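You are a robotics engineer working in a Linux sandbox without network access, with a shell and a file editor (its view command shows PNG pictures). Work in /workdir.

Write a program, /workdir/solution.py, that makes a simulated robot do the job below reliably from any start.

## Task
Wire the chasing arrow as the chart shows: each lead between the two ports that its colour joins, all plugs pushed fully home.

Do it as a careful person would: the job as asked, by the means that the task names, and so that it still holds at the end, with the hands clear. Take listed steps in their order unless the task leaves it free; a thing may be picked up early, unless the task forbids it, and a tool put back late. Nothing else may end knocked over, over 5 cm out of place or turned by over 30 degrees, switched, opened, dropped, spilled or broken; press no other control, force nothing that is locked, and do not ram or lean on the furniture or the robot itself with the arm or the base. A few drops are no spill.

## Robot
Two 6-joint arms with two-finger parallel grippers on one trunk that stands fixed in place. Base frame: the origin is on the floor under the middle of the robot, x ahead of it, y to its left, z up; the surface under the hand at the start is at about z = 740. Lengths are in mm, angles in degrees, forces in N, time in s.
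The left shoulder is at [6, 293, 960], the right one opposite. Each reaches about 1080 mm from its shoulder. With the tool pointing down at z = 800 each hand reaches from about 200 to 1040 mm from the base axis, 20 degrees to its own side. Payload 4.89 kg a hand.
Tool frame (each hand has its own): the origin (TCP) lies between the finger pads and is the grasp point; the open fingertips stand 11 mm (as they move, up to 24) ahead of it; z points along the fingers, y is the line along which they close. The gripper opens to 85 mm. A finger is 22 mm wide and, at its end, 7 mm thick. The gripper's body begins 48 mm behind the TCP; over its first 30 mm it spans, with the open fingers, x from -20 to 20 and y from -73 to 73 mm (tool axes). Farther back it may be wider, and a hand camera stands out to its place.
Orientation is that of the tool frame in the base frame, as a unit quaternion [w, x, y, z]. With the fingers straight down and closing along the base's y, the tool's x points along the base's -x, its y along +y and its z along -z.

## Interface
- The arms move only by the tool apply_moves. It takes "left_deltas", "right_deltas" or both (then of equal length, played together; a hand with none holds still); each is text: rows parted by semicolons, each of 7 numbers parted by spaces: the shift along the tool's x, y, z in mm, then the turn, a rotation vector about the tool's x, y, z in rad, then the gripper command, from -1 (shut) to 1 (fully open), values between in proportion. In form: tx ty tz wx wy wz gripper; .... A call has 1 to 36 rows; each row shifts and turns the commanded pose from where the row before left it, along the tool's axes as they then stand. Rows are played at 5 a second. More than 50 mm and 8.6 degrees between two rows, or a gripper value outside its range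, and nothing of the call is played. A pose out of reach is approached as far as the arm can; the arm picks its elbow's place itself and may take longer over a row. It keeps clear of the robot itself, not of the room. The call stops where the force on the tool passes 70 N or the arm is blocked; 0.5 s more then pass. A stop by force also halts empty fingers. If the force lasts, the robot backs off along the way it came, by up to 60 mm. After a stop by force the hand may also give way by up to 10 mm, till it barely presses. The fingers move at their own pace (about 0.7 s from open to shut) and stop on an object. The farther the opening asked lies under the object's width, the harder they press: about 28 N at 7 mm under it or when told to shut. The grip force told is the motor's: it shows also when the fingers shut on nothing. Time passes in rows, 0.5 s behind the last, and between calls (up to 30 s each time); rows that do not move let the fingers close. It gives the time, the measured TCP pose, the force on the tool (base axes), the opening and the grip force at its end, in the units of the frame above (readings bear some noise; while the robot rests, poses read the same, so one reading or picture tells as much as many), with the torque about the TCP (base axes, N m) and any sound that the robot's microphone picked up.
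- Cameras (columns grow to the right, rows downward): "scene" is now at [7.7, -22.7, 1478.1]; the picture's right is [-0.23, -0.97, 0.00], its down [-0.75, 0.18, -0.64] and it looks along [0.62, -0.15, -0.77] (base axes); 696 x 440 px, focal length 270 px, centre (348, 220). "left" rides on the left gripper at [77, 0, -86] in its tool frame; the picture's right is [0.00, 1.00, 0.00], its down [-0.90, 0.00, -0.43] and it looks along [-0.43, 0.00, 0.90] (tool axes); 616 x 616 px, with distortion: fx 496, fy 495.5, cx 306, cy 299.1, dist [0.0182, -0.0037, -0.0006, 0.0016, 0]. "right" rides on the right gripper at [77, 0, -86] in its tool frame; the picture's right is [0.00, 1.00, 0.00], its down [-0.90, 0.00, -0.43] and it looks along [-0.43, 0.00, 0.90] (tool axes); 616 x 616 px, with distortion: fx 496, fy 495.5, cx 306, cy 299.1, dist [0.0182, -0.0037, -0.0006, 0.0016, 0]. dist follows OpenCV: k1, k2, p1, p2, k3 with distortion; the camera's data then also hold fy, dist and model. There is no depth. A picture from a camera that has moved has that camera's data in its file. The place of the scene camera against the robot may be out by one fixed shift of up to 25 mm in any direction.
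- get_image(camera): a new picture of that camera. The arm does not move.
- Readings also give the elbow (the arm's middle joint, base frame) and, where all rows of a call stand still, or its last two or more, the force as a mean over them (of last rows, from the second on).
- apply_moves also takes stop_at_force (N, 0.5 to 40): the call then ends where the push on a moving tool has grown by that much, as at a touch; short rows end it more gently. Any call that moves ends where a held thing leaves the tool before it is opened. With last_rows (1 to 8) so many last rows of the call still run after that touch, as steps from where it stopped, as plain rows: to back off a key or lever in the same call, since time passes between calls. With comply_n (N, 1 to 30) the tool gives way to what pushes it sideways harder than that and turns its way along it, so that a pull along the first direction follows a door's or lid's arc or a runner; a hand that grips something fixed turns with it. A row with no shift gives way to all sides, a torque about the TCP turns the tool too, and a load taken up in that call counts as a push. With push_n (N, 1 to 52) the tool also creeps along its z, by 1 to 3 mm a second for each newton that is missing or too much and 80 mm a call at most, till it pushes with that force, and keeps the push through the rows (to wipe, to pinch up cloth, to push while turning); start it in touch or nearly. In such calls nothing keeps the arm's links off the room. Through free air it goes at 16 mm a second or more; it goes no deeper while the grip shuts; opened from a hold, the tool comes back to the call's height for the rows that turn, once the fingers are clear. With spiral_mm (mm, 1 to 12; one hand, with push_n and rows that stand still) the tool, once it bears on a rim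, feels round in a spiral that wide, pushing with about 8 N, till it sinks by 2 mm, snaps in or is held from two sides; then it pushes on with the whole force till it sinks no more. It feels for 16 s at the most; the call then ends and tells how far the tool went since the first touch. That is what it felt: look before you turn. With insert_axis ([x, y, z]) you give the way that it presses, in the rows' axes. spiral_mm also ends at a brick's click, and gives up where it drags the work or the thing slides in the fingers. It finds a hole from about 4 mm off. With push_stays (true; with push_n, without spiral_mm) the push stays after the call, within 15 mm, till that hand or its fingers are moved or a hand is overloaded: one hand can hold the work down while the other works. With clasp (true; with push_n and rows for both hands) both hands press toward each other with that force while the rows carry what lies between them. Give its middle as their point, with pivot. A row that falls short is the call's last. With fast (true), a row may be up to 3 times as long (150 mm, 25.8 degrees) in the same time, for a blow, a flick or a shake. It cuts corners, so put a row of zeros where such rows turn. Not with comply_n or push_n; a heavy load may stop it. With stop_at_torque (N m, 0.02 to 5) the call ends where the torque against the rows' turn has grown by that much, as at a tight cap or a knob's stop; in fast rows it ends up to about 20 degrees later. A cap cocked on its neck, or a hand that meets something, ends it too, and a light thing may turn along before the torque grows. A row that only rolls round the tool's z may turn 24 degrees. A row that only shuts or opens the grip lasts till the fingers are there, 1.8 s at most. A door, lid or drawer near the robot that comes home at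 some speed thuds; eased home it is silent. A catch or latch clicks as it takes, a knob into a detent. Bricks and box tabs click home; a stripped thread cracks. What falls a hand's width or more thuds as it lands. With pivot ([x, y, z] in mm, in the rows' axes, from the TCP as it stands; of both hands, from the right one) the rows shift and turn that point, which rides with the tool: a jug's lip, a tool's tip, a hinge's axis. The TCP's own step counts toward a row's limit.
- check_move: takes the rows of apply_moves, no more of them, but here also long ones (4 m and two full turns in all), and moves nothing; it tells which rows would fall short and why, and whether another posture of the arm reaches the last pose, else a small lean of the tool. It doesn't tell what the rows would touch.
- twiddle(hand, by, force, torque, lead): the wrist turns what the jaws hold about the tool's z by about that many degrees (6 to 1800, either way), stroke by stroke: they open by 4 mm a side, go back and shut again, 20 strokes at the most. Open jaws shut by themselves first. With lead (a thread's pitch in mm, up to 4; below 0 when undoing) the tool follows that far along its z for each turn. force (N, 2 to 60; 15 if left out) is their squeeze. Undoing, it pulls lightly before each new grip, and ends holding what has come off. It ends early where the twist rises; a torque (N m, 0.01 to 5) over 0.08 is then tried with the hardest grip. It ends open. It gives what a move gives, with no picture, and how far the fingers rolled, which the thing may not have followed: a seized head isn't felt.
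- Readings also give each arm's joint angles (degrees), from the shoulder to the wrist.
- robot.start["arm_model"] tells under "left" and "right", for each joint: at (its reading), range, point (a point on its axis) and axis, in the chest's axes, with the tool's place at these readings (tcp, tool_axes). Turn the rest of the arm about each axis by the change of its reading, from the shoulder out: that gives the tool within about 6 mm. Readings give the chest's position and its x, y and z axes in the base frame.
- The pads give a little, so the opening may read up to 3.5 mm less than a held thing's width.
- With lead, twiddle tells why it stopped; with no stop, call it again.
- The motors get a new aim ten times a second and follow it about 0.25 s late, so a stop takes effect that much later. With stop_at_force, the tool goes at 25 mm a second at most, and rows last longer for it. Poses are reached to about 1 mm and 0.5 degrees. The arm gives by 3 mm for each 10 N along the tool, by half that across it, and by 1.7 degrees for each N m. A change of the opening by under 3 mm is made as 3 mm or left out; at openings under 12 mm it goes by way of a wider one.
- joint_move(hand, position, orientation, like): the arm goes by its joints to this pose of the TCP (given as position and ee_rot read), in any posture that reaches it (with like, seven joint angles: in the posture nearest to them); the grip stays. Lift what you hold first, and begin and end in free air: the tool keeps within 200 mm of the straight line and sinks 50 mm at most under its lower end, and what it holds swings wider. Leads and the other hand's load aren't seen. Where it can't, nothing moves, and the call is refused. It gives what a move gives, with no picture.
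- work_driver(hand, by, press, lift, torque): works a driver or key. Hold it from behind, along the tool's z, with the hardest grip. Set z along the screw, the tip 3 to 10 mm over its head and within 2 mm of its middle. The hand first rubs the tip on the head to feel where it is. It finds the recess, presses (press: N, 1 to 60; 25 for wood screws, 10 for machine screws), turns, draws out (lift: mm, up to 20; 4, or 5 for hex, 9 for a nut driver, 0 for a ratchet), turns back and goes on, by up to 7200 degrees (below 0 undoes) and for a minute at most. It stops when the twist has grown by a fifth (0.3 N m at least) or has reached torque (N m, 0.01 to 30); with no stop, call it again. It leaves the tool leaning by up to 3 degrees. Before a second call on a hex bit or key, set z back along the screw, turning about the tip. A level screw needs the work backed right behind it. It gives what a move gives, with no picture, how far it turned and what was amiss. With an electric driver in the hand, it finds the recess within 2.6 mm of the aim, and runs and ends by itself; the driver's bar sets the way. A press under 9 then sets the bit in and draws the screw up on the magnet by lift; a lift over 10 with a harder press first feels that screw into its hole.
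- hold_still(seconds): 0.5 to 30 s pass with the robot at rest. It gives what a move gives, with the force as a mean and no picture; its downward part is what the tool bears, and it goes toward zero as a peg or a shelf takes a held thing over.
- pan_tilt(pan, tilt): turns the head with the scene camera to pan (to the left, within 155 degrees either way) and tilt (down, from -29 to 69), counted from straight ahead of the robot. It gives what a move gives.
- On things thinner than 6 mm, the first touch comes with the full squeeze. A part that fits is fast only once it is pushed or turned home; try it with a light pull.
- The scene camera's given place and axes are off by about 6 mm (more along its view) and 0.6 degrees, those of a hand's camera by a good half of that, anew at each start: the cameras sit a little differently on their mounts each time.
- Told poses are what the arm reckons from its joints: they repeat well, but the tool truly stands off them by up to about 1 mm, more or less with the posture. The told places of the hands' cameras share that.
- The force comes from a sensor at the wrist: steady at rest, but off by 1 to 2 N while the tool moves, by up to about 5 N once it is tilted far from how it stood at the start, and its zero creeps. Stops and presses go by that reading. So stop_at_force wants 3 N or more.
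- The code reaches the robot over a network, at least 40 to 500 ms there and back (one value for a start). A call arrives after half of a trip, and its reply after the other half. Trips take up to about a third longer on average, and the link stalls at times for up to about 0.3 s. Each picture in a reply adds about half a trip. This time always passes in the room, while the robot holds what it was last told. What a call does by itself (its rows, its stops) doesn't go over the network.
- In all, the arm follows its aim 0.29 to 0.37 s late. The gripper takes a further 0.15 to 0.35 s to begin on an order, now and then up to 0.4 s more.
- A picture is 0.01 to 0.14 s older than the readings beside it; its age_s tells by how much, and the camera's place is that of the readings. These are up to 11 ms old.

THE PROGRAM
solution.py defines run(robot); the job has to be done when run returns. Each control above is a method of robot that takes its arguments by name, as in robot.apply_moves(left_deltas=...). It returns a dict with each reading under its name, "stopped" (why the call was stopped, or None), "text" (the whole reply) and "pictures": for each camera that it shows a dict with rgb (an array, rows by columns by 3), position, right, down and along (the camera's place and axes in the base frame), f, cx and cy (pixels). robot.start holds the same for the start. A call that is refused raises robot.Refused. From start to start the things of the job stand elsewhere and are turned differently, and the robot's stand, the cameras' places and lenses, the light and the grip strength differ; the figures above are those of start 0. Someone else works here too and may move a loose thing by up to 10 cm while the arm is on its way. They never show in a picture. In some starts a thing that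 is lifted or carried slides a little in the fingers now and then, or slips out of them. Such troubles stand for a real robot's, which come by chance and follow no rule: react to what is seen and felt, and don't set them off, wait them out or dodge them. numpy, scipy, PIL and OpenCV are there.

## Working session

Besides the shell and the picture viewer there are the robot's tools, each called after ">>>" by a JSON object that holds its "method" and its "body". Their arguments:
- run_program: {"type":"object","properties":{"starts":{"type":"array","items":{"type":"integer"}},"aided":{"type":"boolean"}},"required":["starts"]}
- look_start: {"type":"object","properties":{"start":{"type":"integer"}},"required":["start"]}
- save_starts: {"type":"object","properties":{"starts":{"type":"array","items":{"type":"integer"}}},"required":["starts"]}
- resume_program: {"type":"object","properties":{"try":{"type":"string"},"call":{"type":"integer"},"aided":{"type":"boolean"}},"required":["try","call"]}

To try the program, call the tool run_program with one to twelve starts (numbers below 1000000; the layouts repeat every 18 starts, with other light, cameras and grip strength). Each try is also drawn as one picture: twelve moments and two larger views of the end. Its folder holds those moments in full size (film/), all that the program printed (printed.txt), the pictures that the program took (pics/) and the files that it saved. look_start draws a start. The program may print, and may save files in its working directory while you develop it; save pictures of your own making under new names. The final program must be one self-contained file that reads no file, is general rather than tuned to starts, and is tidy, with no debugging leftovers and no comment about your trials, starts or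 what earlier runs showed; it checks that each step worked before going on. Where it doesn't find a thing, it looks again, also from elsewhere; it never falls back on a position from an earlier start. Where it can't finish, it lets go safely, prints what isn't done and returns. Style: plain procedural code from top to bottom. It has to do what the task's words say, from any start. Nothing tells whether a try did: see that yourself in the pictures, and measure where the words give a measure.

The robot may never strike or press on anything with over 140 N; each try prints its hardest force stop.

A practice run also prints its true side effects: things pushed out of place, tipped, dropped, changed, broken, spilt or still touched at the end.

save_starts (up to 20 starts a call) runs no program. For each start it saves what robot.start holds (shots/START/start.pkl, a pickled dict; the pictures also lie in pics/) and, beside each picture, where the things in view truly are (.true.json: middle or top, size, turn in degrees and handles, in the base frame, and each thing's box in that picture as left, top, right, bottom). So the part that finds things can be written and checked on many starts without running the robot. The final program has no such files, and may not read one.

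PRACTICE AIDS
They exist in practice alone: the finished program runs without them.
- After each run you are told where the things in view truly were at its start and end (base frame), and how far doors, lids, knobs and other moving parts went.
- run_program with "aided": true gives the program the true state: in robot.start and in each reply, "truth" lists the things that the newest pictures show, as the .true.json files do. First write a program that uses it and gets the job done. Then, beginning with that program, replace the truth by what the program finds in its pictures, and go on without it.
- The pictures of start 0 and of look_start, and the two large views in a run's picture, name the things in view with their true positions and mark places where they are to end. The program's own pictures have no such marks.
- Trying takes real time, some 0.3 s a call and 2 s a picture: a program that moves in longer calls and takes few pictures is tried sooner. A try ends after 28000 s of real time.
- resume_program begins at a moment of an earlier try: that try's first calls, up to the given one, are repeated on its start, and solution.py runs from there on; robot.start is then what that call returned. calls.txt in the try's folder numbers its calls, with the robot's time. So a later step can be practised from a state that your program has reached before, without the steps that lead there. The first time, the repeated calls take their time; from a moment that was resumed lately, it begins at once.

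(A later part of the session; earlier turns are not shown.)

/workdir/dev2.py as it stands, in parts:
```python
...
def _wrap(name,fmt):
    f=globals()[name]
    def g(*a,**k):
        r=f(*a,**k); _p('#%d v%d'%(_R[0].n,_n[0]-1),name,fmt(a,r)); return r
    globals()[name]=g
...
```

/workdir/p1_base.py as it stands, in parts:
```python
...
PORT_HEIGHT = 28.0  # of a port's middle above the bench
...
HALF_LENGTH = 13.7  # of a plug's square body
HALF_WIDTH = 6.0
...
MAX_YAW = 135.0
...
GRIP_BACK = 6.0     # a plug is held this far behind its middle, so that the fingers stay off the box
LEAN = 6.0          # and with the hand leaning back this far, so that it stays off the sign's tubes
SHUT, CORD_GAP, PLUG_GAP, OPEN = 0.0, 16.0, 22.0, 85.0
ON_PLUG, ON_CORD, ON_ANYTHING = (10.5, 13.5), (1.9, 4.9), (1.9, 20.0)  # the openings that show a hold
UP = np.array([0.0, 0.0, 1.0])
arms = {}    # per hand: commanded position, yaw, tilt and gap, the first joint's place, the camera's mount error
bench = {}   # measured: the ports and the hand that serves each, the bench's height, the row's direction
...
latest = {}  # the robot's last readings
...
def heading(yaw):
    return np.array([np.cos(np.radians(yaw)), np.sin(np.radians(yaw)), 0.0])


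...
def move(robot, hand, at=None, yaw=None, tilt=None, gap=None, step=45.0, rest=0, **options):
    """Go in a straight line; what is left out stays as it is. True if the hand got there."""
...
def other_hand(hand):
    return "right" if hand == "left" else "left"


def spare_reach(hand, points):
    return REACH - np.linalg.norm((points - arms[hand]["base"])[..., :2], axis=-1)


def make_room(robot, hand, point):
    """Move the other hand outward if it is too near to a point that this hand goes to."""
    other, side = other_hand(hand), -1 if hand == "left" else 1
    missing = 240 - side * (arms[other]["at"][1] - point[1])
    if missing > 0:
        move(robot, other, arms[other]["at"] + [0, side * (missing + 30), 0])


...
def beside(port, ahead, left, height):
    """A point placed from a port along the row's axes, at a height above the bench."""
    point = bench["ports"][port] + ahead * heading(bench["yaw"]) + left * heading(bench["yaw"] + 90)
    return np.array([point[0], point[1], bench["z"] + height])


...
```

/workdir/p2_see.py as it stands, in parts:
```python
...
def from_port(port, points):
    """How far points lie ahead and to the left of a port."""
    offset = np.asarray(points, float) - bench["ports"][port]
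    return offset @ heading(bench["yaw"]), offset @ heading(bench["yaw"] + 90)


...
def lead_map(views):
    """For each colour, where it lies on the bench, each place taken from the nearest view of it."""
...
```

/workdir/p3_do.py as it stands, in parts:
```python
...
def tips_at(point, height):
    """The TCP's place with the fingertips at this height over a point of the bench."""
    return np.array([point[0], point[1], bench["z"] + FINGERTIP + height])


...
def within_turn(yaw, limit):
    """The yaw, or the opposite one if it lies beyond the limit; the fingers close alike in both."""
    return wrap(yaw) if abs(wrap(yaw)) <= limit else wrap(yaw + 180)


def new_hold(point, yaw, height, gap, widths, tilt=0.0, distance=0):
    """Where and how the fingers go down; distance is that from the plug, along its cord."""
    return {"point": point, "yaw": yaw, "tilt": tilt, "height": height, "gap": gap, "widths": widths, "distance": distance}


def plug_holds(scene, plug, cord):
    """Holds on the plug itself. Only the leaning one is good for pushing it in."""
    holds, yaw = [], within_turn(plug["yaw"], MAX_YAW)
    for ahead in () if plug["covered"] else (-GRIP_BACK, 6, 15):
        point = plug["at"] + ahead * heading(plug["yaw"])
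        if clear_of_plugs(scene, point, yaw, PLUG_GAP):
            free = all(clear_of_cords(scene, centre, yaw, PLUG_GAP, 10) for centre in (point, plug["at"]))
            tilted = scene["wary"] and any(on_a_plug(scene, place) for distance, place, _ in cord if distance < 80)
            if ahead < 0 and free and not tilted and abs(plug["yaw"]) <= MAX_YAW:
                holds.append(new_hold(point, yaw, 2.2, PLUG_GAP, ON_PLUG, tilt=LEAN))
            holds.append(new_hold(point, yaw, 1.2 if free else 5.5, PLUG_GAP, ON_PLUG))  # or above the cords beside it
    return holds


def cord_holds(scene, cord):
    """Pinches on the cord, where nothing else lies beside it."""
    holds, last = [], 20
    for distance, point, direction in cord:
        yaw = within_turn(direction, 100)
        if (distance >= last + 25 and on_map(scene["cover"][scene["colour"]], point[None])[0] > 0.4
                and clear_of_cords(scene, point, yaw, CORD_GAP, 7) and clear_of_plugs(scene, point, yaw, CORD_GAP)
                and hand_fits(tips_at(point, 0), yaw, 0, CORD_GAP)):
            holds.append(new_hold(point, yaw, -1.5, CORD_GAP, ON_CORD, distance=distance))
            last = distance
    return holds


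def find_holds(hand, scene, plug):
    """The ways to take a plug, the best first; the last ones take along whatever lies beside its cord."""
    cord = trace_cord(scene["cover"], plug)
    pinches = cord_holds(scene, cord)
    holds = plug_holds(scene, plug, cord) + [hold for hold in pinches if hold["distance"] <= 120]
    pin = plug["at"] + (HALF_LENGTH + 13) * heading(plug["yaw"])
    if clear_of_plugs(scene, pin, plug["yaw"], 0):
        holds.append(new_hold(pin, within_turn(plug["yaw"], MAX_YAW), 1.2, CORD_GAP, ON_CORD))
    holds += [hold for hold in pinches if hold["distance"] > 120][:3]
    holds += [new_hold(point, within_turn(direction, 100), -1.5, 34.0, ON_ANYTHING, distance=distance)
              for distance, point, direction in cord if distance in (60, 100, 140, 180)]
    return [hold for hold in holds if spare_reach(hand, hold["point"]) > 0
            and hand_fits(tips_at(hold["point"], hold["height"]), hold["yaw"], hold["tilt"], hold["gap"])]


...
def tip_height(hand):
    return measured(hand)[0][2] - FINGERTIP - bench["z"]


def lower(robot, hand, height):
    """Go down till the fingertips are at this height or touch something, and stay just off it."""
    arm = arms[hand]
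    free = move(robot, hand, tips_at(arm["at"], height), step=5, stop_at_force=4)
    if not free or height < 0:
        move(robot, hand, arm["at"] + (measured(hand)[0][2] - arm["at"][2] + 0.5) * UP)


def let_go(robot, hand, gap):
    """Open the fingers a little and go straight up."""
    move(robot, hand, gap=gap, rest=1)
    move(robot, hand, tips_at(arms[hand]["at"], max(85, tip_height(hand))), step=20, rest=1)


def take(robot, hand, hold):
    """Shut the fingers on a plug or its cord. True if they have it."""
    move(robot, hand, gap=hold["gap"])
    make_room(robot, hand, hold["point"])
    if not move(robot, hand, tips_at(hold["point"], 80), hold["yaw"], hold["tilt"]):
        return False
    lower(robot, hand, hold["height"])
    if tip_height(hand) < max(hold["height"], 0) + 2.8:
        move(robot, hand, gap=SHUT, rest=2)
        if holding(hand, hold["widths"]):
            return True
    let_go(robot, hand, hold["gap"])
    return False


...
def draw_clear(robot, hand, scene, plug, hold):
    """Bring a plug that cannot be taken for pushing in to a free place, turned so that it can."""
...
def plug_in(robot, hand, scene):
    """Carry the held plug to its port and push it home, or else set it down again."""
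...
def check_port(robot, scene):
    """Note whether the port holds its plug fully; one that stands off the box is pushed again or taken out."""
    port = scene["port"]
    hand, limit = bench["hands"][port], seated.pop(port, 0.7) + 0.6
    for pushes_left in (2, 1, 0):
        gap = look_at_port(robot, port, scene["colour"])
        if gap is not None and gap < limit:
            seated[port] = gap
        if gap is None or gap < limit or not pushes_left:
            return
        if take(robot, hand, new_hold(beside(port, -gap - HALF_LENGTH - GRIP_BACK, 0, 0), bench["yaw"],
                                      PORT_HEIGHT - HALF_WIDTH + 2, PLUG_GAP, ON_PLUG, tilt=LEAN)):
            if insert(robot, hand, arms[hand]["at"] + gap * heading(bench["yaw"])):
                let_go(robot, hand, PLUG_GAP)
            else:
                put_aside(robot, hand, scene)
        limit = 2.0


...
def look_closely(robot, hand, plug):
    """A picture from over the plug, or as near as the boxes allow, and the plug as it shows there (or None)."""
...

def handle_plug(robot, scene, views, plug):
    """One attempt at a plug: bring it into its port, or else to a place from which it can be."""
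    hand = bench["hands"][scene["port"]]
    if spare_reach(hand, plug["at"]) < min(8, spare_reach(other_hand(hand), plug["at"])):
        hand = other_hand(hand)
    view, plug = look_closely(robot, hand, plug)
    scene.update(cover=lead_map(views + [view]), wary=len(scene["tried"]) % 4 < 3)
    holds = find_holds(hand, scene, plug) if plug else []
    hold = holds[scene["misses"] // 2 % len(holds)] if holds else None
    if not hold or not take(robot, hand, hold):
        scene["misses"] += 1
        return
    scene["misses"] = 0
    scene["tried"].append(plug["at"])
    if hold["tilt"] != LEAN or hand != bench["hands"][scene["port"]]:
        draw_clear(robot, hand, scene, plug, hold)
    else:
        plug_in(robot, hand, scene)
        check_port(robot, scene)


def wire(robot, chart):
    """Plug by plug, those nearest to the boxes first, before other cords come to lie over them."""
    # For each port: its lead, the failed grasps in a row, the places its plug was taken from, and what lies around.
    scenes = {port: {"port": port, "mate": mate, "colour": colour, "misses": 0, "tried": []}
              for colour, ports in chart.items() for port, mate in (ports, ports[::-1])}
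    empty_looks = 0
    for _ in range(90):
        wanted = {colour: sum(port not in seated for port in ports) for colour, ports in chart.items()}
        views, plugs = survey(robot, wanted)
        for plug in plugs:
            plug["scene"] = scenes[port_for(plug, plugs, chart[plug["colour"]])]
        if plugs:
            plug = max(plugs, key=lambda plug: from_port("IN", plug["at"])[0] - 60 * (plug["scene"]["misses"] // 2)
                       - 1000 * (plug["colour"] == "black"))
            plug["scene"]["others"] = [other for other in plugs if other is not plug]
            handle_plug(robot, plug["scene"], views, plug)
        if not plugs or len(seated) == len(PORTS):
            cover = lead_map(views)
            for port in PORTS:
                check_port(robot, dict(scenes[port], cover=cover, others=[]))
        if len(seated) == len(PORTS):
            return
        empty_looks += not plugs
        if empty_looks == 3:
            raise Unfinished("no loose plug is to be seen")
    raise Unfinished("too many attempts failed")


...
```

```bash
cd /workdir && cat dev2.py rep.py show.py t_map.py xh.py; ls
```

```text
# ================= development logging
import pickle, copy
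_F=[]; _n=[0]; _truth=[None]
def _r(x):
    if isinstance(x,np.ndarray): return np.round(x,1).tolist()
    if isinstance(x,(float,np.floating)): return round(float(x),2)
    if isinstance(x,dict): return {k:_r(v) for k,v in x.items()} if 'rgb' not in x and 'red' not in x else '.'
    if isinstance(x,(list,tuple)): return [_r(v) for v in x]
    return x
_log=open('log.txt','w')
def _p(*a): print('%.0f'%latest.get('clock',0),*a,file=_log,flush=True)
class _Robot:
    def __init__(s,r): s.r=r; s.start=r.start; s.Refused=r.Refused; s.n=0
    def get_image(s,**k):
        s.n+=1; x=s.r.get_image(**k); _truth[0]=x.get('truth'); return x
    def apply_moves(s,**k):
        s.n+=1; x=s.r.apply_moves(**k); h='left' if 'left_deltas' in k else 'right'
        _F.append(round(-x[h+'_force'][0]))
        if 'out of reach' in x['text']: _p('   #%d'%s.n,h,'SHORT',[l for l in x['text'].split('\n') if 'out of reach' in l][0][-90:],x[h+'_position'])
        if x['stopped'] or x.get('heard'):
            _p('   #%d'%s.n,h,'STOP:',str(x["stopped"]).split("): ")[-1][:60],'| heard',x.get('heard'),x[h+'_position'],'F',x[h+'_force'],'gap',x[h+'_finger_gap'],x[h+'_gripper_force'],[v for kk,v in x.items() if 'since' in kk])
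        return x
    def __getattr__(s,n):
        s.n+=1; return getattr(s.r,n)
_R=[None]
_snap=snap
def snap(robot,hand):
    v=_snap(robot,hand)
    if 'chart' in bench or _n[0]:
        pickle.dump({'view':{k:x for k,x in v.items() if k not in('grey','picture')},'bench':bench,'arms':arms,'seated':seated,'truth':_truth[0],'hand':hand,'call':_R[0].n},open('v_%03d.pkl'%_n[0],'wb')); _n[0]+=1
    return v
def _wrap(name,fmt):
    f=globals()[name]
    def g(*a,**k):
        r=f(*a,**k); _p('#%d v%d'%(_R[0].n,_n[0]-1),name,fmt(a,r)); return r
    globals()[name]=g
_sh=[]
_shift_along=shift_along
def shift_along(*a):
    r=_shift_along(*a); _sh.append(float(r)); return r
def _held(a,r):
    s=str(_sh[-2:])+' '+str(r)
    if _truth[0]:
        tcp,ax=measured(a[1]); ts=[t for t in _truth[0] if t['name']==a[2]+' plug']
        if ts:
            t=min(ts,key=lambda t:np.linalg.norm(t['centre']-tcp)); d=t['centre']-tcp
            s+=' true ahead %.1f side %.1f drop %.1f (exp %.1f) tilt %s dyaw %.0f'%(d[0],d[1],-d[2],a[3],t['tilt'],wrap(t['yaw']+90-arms[a[1]]['yaw']))
    return s
def _hn(h): return 'SQ' if h['tilt'] else ('R%d'%h['distance'] if h['widths']==ON_ANYTHING else h['distance'] if h['distance'] else 'pin' if h['widths']==ON_CORD else 'B')
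def _seat(a,r):
    s='%s %s'%(a[1:],_r(r))
    if _truth[0]:
        ts=[t for t in _truth[0] if t['name']==a[2]+' plug']
        if ts:
            t=min(ts,key=lambda t:np.linalg.norm(t['centre']-bench['ports'][a[1]])); s+=' true %s %s %s port %s'%(t['centre'],t['yaw'],t['tilt'],_r(bench['ports'][a[1]]))
    return s
def _chart(a,r):
    bench['chart']=r; return str(r)+' '+''.join(h[0] for h in bench['hands'].values())
_wrap('read_chart',_chart)
_wrap('survey',lambda a,r:'%d views, %d/%d plugs, worst %.2f'%(len(r[0]),len(r[1]),sum(a[1].values()),min([p['match'] for p in r[1]] or [0])))
_wrap('find_holds',lambda a,r:'%s u,v %s yaw %.0f m %.2f cov %d -> %s'%(a[0][0]+' '+a[2]['colour'],_r(from_port('IN',a[2]['at'])),a[2]['yaw'],a[2]['match'],a[2]['covered'],[_hn(h) for h in r]))
_wrap('take',lambda a,r:'%s s=%s %s tip %.1f gap %s F %s'%(a[1],_hn(a[2]),r,tip_height(a[1]),latest[a[1]+'_finger_gap'],latest[a[1]+'_gripper_force']))
_wrap('sits_well',_held)
_wrap('look_at_port',_seat)
_wrap('press',lambda a,r:'%s %s depth %.1f F %s'%(r,latest['heard'],(measured(a[1])[0]-a[2])[0],_F[-6:-1]))
_wrap('clear_spot',lambda a,r:str(_r(from_port('IN',r))))
_run=run
def run(robot):
    _R[0]=_Robot(robot)
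    try: _run(_R[0])
    finally: print('end',latest['clock'],'calls',_R[0].n,len(seated))
"""short report of what was unusual in runs"""
import sys,glob,re,ast
for run in sorted(glob.glob('runs/'+sys.argv[1]),key=lambda r:int(r.split('start')[1])):
    L=open(run+'/log.txt').read().split('\n'); out=[]; gaps=[]; n={}
    for i,l in enumerate(L):
        keep=False
        if ' survey ' in l:
            m=re.search(r'(\d+) views, (\d+)/(\d+) plugs, worst ([\d.]+)',l); keep=m[1]!='2' or m[2]!=m[3] or float(m[4])<0.85
        elif 'find_holds' in l:
            keep='-> []' in l; l=re.sub(r'(-> \[[^,]*,[^,]*),.*',r'\1..',l)
        elif 'STOP' in l:
            if 'STOP: None' in l: keep='snap' not in l
            else: keep=not ('changed by' in l and ('heard snap' in l or ' take ' in ' '.join(L[i+1:i+2]) or float(re.search(r', ([\d.]+)\] F',l)[1])<780))
        elif ' take ' in l:
            k=re.sub(r'\d+','C',re.search(r's=(\S+)',l)[1]); n[k]=n.get(k,0)+1; keep='False' in l or k in('pin','RC')
        elif 'sits_well' in l:
            m=re.search(r'ahead ([-\d.]+) side ([-\d.]+) drop ([-\d.]+) \(exp ([-\d.]+)\) tilt (\d+)',l)
            if m: keep='False' in l or abs(float(m[1])-6)>3 or abs(float(m[3])-float(m[4]))>2 or abs(int(m[5])-90)>5
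            else: keep=max(map(abs,ast.literal_eval(re.search(r'\[.*?\]',l)[0])))>2.6
        elif ' press ' in l: keep='True snap' not in l
        elif 'look_at_port' in l:
            g=re.search(r'\) (\S+)',l)[1]; keep=g=='None' or float(g)>0.9
            if not keep: gaps.append(float(g))
        elif 'clear_spot' in l or 'read_chart' in l or not l: pass
        else: keep=True
        if keep: out.append('  '+l[:175])
    print(run[5:],open(run+'/printed.txt').read().strip()[-200:],n,'gaps',min(gaps or [9]),max(gaps or [9])); 
    if out: print('\n'.join(out[:45]))
import sys,pickle,glob
exec(open('p1_base.py').read()+open('p2_see.py').read()+open('p3_do.py').read())
def loadv(run,i):
    d=pickle.load(open(glob.glob(f'runs/{run}/v_{i:03d}.pkl')[0],'rb')); bench.update(d['bench']); arms.update(d['arms']); seated.clear(); seated.update(d['seated']); return d
def maskim(vw):
    sh=colour_shares(vw); im=np.zeros((616,616,3))
    for c,k in zip(COLOURS,[(255,255,255),(0,0,255),(0,255,255),(0,255,0),(255,0,0)]): im+=(sh[c]*(0.4+0.6*bench_pixels(vw)))[...,None]*k
    return im.clip(0,255).astype(np.uint8)
if __name__=='__main__':
    tiles=[]
    for a in sys.argv[1:]:
        if 'start' in a: run=a; continue
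        d=loadv(run,int(a.rstrip('m'))); vw=d['view']
        im=maskim(vw) if a.endswith('m') else (255*(vw['rgb'][:,:,::-1]/255.)**0.75).astype(np.uint8)
        im=np.ascontiguousarray(cv2.resize(im[::-1,::-1],(440,440),interpolation=cv2.INTER_AREA)); cv2.putText(im,run.split('_')[1][5:]+':'+a,(5,20),0,.6,(255,0,255),2); tiles.append(im)
    n=min(4,len(tiles))
    while len(tiles)%n: tiles.append(tiles[0]*0)
    cv2.imwrite('v/a.png',np.vstack([np.hstack(tiles[i:i+n]) for i in range(0,len(tiles),n)]))
from show import *
def mapim(cover):
    im=np.zeros(cover['red'].shape+(3,))
    for c,k in zip(COLOURS,[(255,255,255),(0,0,255),(0,255,255),(0,255,0),(255,80,0)]): im+=cover[c][...,None]*k
    im+=(fixed_height(map_points(3),0)>0)[...,None]*60
    return im.clip(0,255).astype(np.uint8)
def px(p):
    a,l=from_port('IN',p); return int(l-MAP_LEFT[0]),int(a-MAP_AHEAD[0])
def fin(im): return np.ascontiguousarray(im[130:,0:900][::-1,::-1])
if __name__=='__main__':
    run=sys.argv[1]; tiles=[]
    for a in sys.argv[2:]:
        i,col=a.split(':'); i=int(i)
        vs=[loadv(run,k)['view'] for k in (i-2,i-1,i)]; hand=loadv(run,i)['hand']
        cover=lead_map(vs); plug=min(plugs_in(vs[-1],[col]),key=lambda p:np.linalg.norm((p['at']-vs[-1]['tool'][0])[:2]))
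        others=[p for p in best_plugs([p for v in vs[:2] for p in plugs_in(v,COLOURS)],dict.fromkeys(COLOURS,2)) if np.linalg.norm(p['at']-plug['at'])>8]
        im=mapim(cover); cord=trace_cord(cover,plug)
        for d,p,y in cord: cv2.circle(im,px(p),1,(255,0,255),-1)
        hs=find_holds(hand,cover,plug,others,True)
        for h in hs: cv2.circle(im,px(h['point']),8,(255,255,255),1)
        print(a,len(cord),[h['distance'] for h in hs]); tiles.append(fin(im))
    if len(tiles)%2: tiles.append(tiles[0]*0)
    cv2.imwrite('v/a.png',np.vstack([np.hstack(tiles[i:i+2]) for i in range(0,len(tiles),2)]))

import pickle
def loadstate(run,i):
    d=pickle.load(open(f'/workdir/runs/{run}/v_{i:03d}.pkl','rb')); bench.update(d['bench']); arms.update(d['arms']); seated.clear(); seated.update(d['seated']); return d
class _R:
    def __init__(s,r): s.r=r; s.start=r.start; s.Refused=r.Refused; s.on=False; s.truth=None
    def apply_moves(s,**k):
        x=s.r.apply_moves(**k); h='left' if 'left_deltas' in k else 'right'
        if s.on: print(' cmd',arms[h]['at'].round(1),'->',x[h+'_position'],'F',x[h+'_force'],'g',x[h+'_finger_gap'],'STOP' if x['stopped'] else '',x.get('heard') or '')
        return x
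    def get_image(s,**k):
        x=s.r.get_image(**k); s.truth=x.get('truth'); return x
    def near(s,p,c):
        t=min([t for t in s.truth if t['name']==c+' plug'],key=lambda t:np.linalg.norm(t['centre']-p)); return t['centre'],t['tilt'],t['yaw']
    def __getattr__(s,n): return getattr(s.r,n)
dev1.py
dev2.py
geo.py
lib0.py
p1_base.py
p2_see.py
p3_do.py
pics
rep.py
runs
shots
show.py
solution.py
start0
t_ba.py
t_blk.py
t_col.py
t_find.py
t_gap.py
t_held.py
t_map.py
t_seat.py
t_top.py
v
x1.py
x2.py
x3.py
xh.py
```

```bash
cd /workdir && python3 rep.py '023_*' | cut -c1-190; python3 show.py 023_start35 3 4 5 5m
```

```text
023_start15 All ten plugs are home, as the chart shows.
end 690.9 calls 391 10 {'C': 3, 'RC': 1, 'SQ': 10, 'B': 2} gaps -0.74 0.39
  93 #62 v4 survey 2 views, 10/10 plugs, worst 0.68
  108 #69 v5 take left s=R100 True tip -0.7 gap 11.9 F 33.4
  123 #78 v7 survey 2 views, 10/10 plugs, worst 0.77
  153 #93 v10 survey 2 views, 10/10 plugs, worst 0.77
023_start16 All ten plugs are home, as the chart shows.
end 699.5 calls 396 10 {'C': 2, 'B': 5, 'SQ': 10} gaps -0.64 0.86
023_start23 All ten plugs are home, as the chart shows.
end 592.8 calls 340 10 {'B': 3, 'SQ': 10} gaps -0.49 0.38
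023_start25 All ten plugs are home, as the chart shows.
end 545.6 calls 314 10 {'SQ': 10, 'B': 1} gaps -0.6 0.4
023_start33 All ten plugs are home, as the chart shows.
end 935.9 calls 477 10 {'C': 2, 'RC': 1, 'pin': 2, 'B': 4, 'SQ': 12} gaps -0.49 0.4
  106 #62 v4 survey 2 views, 10/10 plugs, worst 0.75
  123 #69 v5 take left s=R100 True tip 0.2 gap 11.6 F 43.7
  165 #92 v13 survey 8 views, 9/10 plugs, worst 0.94
  188    #102 left STOP: the force on the tool changed by as much as was asked; the c | heard None [587.4, -131.4, 787.8] F [-0.8, -0.9, 0.8] gap 3.2 44.1 []
  216 #116 v17 take right s=pin False tip 85.4 gap 16.0 F 0.0
  238 #127 v20 take right s=pin False tip 86.0 gap 16.0 F 0.0
  271 #144 v25 survey 2 views, 10/10 plugs, worst 0.77
  319 #168 v30 survey 2 views, 9/9 plugs, worst 0.77
  348 #182 v33 survey 2 views, 9/9 plugs, worst 0.78
  399 #206 v38 survey 2 views, 8/8 plugs, worst 0.75
  528 #267 v51 survey 2 views, 6/6 plugs, worst 0.84
  585 #290 v56 sits_well [-12.0, 2.5] False true ahead 6.0 side -0.3 drop 20.3 (exp 19.9) tilt 90 dyaw -0
  599 #297 v57 look_at_port ('C', 'blue') None true [651.0, -425.0, 746.0] -86.0 90 port [715.1, -424.2, 768.3]
  908 #456 v89 press True None depth -0.3 F [12, 15, 22, 25, 28]
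023_start35 All ten plugs are home, as the chart shows.
end 623.7 calls 368 10 {'B': 2, 'SQ': 10, 'C': 2} gaps -0.51 0.51
  85 #59 v5 find_holds l green u,v [-49.67, 9.14] yaw 89 m 0.97 cov 0 -> []
  94 #64 v8 find_holds l green u,v [-49.88, 9.49] yaw 89 m 0.97 cov 0 -> []
  538 #310 v61 survey 2 views, 1/1 plugs, worst 0.84
```

View /workdir/v/a.png

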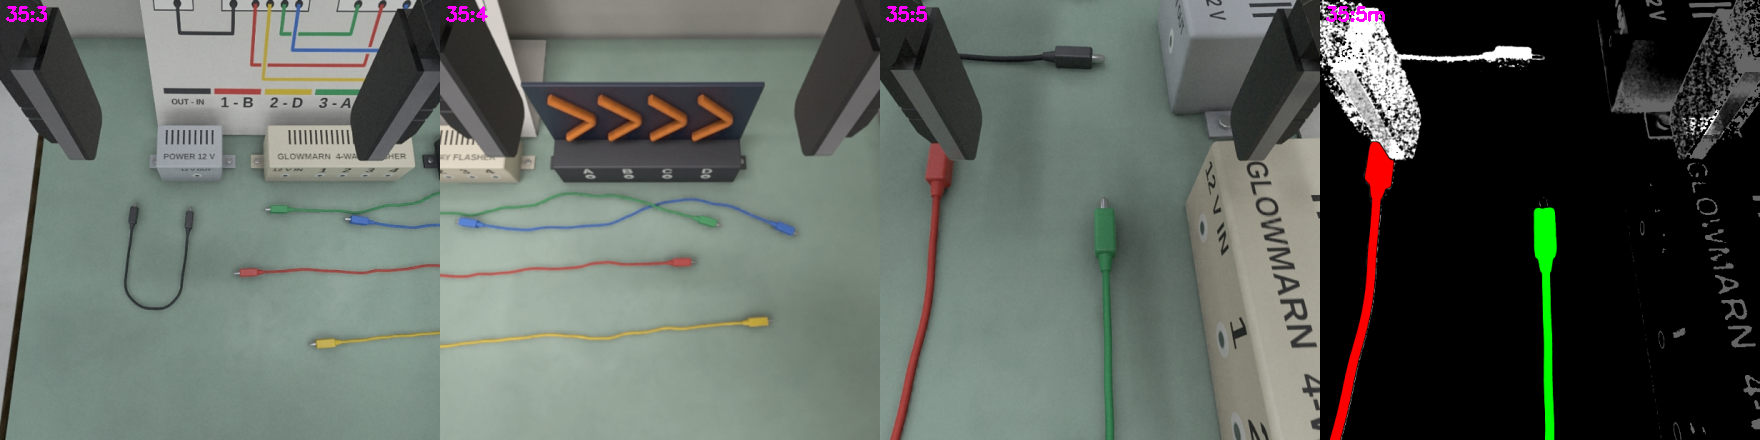

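```bash
cd /workdir && mkdir -p bak && cp p1_base.py p2_see.py p3_do.py dev2.py bak/ && python3 - <<'EOF'
import re
s=open('p3_do.py').read()
def rep(a,b,n=1):
    global s
    assert s.count(a)==n,(a,s.count(a))
    s=s.replace(a,b)
rep('''def new_hold(point, yaw, height, gap, widths, tilt=0.0, distance=0):
    """Where and how the fingers go down; distance is that from the plug, along its cord."""
    return {"point": point, "yaw": yaw, "tilt": tilt, "height": height, "gap": gap, "widths": widths, "distance": distance}
''','''def new_hold(use, point, yaw, height, gap, widths=None, distance=0):
    """Where and how the fingers go down to push, draw or rake; distance is that from the plug, along its cord."""
    return {"use": use, "point": point, "yaw": yaw, "tilt": 0.0 if use == "draw" else LEAN, "height": height,
            "gap": gap, "widths": widths, "distance": distance}
''')
rep('''    """Holds on the plug itself. Only the leaning one is good for pushing it in."""''','''    """Holds on the plug itself; over cords that lie beside it, the fingers stay higher."""''')
rep('''new_hold(point, yaw, 2.2, PLUG_GAP, ON_PLUG, tilt=LEAN))''','''new_hold("push", point, yaw, 2.2, PLUG_GAP, ON_PLUG))''')
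rep('''new_hold(point, yaw, 1.2 if free else 5.5, PLUG_GAP, ON_PLUG))  # or above the cords beside it''','''new_hold("draw", point, yaw, 1.2 if free else 5.5, PLUG_GAP, ON_PLUG))''')
rep('''new_hold(point, yaw, -1.5, CORD_GAP, ON_CORD, distance=distance)''','''new_hold("draw", point, yaw, -1.5, CORD_GAP, ON_CORD, distance)''')
rep('''def find_holds(hand, scene, plug):
    """The ways to take a plug, the best first; the last ones take along whatever lies beside its cord."""
''','''def rake_holds(plug, cord):
    """Where the shut fingers go down behind a plug or its cord that lies close to the boxes."""
    holds = []
    for distance, point, _ in [(0, plug["at"], plug["yaw"])] + cord:
        ahead = from_port("IN", point)[0]
        if distance in (0, 45, 80, 120) and ahead > -62:
            behind = point + min(24, -17 - ahead) * heading(bench["yaw"])
            holds.append(new_hold("rake", behind, bench["yaw"], -1.5, SHUT, distance=distance))
    return holds


def find_holds(hand, scene, plug):
    """The ways to get at a plug, the best first; the last ones take along whatever lies beside its cord."""
''')
rep('''new_hold(pin, within_turn(plug["yaw"], MAX_YAW), 1.2, CORD_GAP, ON_CORD))
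    holds += [hold for hold in pinches if hold["distance"] > 120][:3]
    holds += [new_hold(point, within_turn(direction, 100), -1.5, 34.0, ON_ANYTHING, distance=distance)
''','''new_hold("draw", pin, within_turn(plug["yaw"], MAX_YAW), 1.2, CORD_GAP, ON_PIN))
    holds += rake_holds(plug, cord) + [hold for hold in pinches if hold["distance"] > 120][:3]
    holds += [new_hold("draw", point, within_turn(direction, 100), -1.5, 34.0, ON_ANYTHING, distance)
''')
rep('''def take(robot, hand, hold):
    """Shut the fingers on a plug or its cord. True if they have it."""
    move(robot, hand, gap=hold["gap"])
    make_room(robot, hand, hold["point"])
    if not move(robot, hand, tips_at(hold["point"], 80), hold["yaw"], hold["tilt"]):
        return False
    lower(robot, hand, hold["height"])
    if tip_height(hand) < max(hold["height"], 0) + 2.8:
        move(robot, hand, gap=SHUT, rest=2)
        if holding(hand, hold["widths"]):
            return True
    let_go(robot, hand, hold["gap"])
    return False
''','''def reach_down(robot, hand, hold):
    """Bring the fingers down to a hold. True if nothing stopped them on the way."""
    move(robot, hand, gap=hold["gap"])
    make_room(robot, hand, hold["point"])
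    if move(robot, hand, tips_at(hold["point"], 80), hold["yaw"], hold["tilt"]):
        lower(robot, hand, hold["height"])
    return tip_height(hand) < max(hold["height"], 0) + 2.8


def take(robot, hand, hold):
    """Shut the fingers on a plug or its cord. True if they have it."""
    if reach_down(robot, hand, hold):
        move(robot, hand, gap=SHUT, rest=2)
        if holding(hand, hold["widths"]):
            return True
    let_go(robot, hand, hold["gap"])
    return False


def rake(robot, hand, hold):
    """Drag the shut fingers back from the boxes; where they stand on the lead, they bear on it lightly."""
    arm = arms[hand]
    if not reach_down(robot, hand, hold) and tip_height(hand) < 2 * HALF_WIDTH + 4:
        move(robot, hand, arm["at"] - 1.5 * UP)
    if tip_height(hand) < 2 * HALF_WIDTH + 4:
        back = from_port("IN", arm["at"])[0] + 75
        move(robot, hand, arm["at"] - back * heading(bench["yaw"]), step=5, stop_at_force=6)
    let_go(robot, hand, SHUT)
''')
rep('''new_hold(beside(port, -gap - HALF_LENGTH - GRIP_BACK, 0, 0), bench["yaw"],
                                      PORT_HEIGHT - HALF_WIDTH + 2, PLUG_GAP, ON_PLUG, tilt=LEAN)):''','''new_hold("push", beside(port, -gap - HALF_LENGTH - GRIP_BACK, 0, 0), bench["yaw"],
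                                      PORT_HEIGHT - HALF_WIDTH + 2, PLUG_GAP, ON_PLUG)):''')
a=s.index('def handle_plug'); b=s.index('def wire(')
s=s[:a]+'''def setbacks(scene, plug):
    """How often two attempts have left the plug lying where it is."""
    return sum(np.linalg.norm(place - plug["at"]) < 15 for place in scene["tried"]) // 2


def handle_plug(robot, scene, views, plug):
    """One attempt at a plug: bring it into its port, or else to a place from which it can be."""
    hand, choice = bench["hands"][scene["port"]], setbacks(scene, plug)
    if spare_reach(hand, plug["at"]) < min(8, spare_reach(other_hand(hand), plug["at"])):
        hand = other_hand(hand)
    scene["tried"].append(plug["at"])
    view, plug = look_closely(robot, hand, plug)
    scene.update(cover=lead_map(views + [view]), wary=len(scene["tried"]) % 5 > 0)
    holds = find_holds(hand, scene, plug) if plug else []
    if not holds:
        return
    hold = holds[choice % len(holds)]
    if hold["use"] == "rake":
        rake(robot, hand, hold)
    elif take(robot, hand, hold):
        if hold["use"] == "push" and hand == bench["hands"][scene["port"]]:
            plug_in(robot, hand, scene)
            check_port(robot, scene)
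        else:
            draw_clear(robot, hand, scene, plug, hold)


'''+s[b:]
rep('''    # For each port: its lead, the failed grasps in a row, the places its plug was taken from, and what lies around.
    scenes = {port: {"port": port, "mate": mate, "colour": colour, "misses": 0, "tried": []}''','''    # For each port: its lead, the places at which its plug was tried for, and later what lies around that plug.
    scenes = {port: {"port": port, "mate": mate, "colour": colour, "tried": []}''')
rep('''- 60 * (plug["scene"]["misses"] // 2)''','''- 60 * setbacks(plug["scene"], plug)''')
open('p3_do.py','w').write(s)
s=open('p1_base.py').read()
rep('''ON_PLUG, ON_CORD, ON_ANYTHING = (10.5, 13.5), (1.9, 4.9), (1.9, 20.0)  # the openings that show a hold''','''ON_PLUG, ON_CORD, ON_PIN, ON_ANYTHING = (10.5, 13.5), (1.9, 4.9), (1.9, 8.0), (1.9, 20.0)  # openings that show a hold''')
open('p1_base.py','w').write(s)
s=open('dev2.py').read()
rep('''def _hn(h): return 'SQ' if h['tilt'] else ('R%d'%h['distance'] if h['widths']==ON_ANYTHING else h['distance'] if h['distance'] else 'pin' if h['widths']==ON_CORD else 'B')''',
'''def _hn(h): return 'SQ' if h['use']=='push' else 'K%d'%h['distance'] if h['use']=='rake' else ('R%d'%h['distance'] if h['widths']==ON_ANYTHING else h['distance'] if h['distance'] else 'pin' if h['widths']==ON_PIN else 'B')
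_g=[None]
_holding=holding
def holding(hand,w):
    _g[0]=latest[hand+'_finger_gap']; return _holding(hand,w)''')
rep('''_wrap('take',lambda a,r:'%s s=%s %s tip %.1f gap %s F %s'%(a[1],_hn(a[2]),r,tip_height(a[1]),latest[a[1]+'_finger_gap'],latest[a[1]+'_gripper_force']))''',
'''_wrap('take',lambda a,r:'%s s=%s %s tip %.1f gap %s F %s'%(a[1],_hn(a[2]),r,_t[0],_g[0],latest[a[1]+'_gripper_force']))
_t=[0]
_reach_down=reach_down
def reach_down(robot,hand,hold):
    _g[0]=None; r=_reach_down(robot,hand,hold); _t[0]=tip_height(hand); return r
_wrap('rake',lambda a,r:'%s %s tip %.1f end u %.0f'%(a[1],_hn(a[2]),_t[0],from_port('IN',arms[a[1]]['at'])[0]))''')
open('dev2.py','w').write(s)
EOF
cat p1_base.py p2_see.py p3_do.py dev2.py > solution.py && python3 -c "import solution" && grep -n "withdraw" -A8 p3_do.py | head -30
```

```text
408:def withdraw(robot):
409-    """Put down whatever is held and take both hands away from the work."""
410-    for hand in HANDS:
411-        adopt_measured(hand)
412-        if arms[hand]["gap"] == SHUT:
413-            set_down(robot, hand, 3, PLUG_GAP)
414-    if "hands" in bench:
415-        to_lookouts(robot)
416-
--
431:    withdraw(robot)
```

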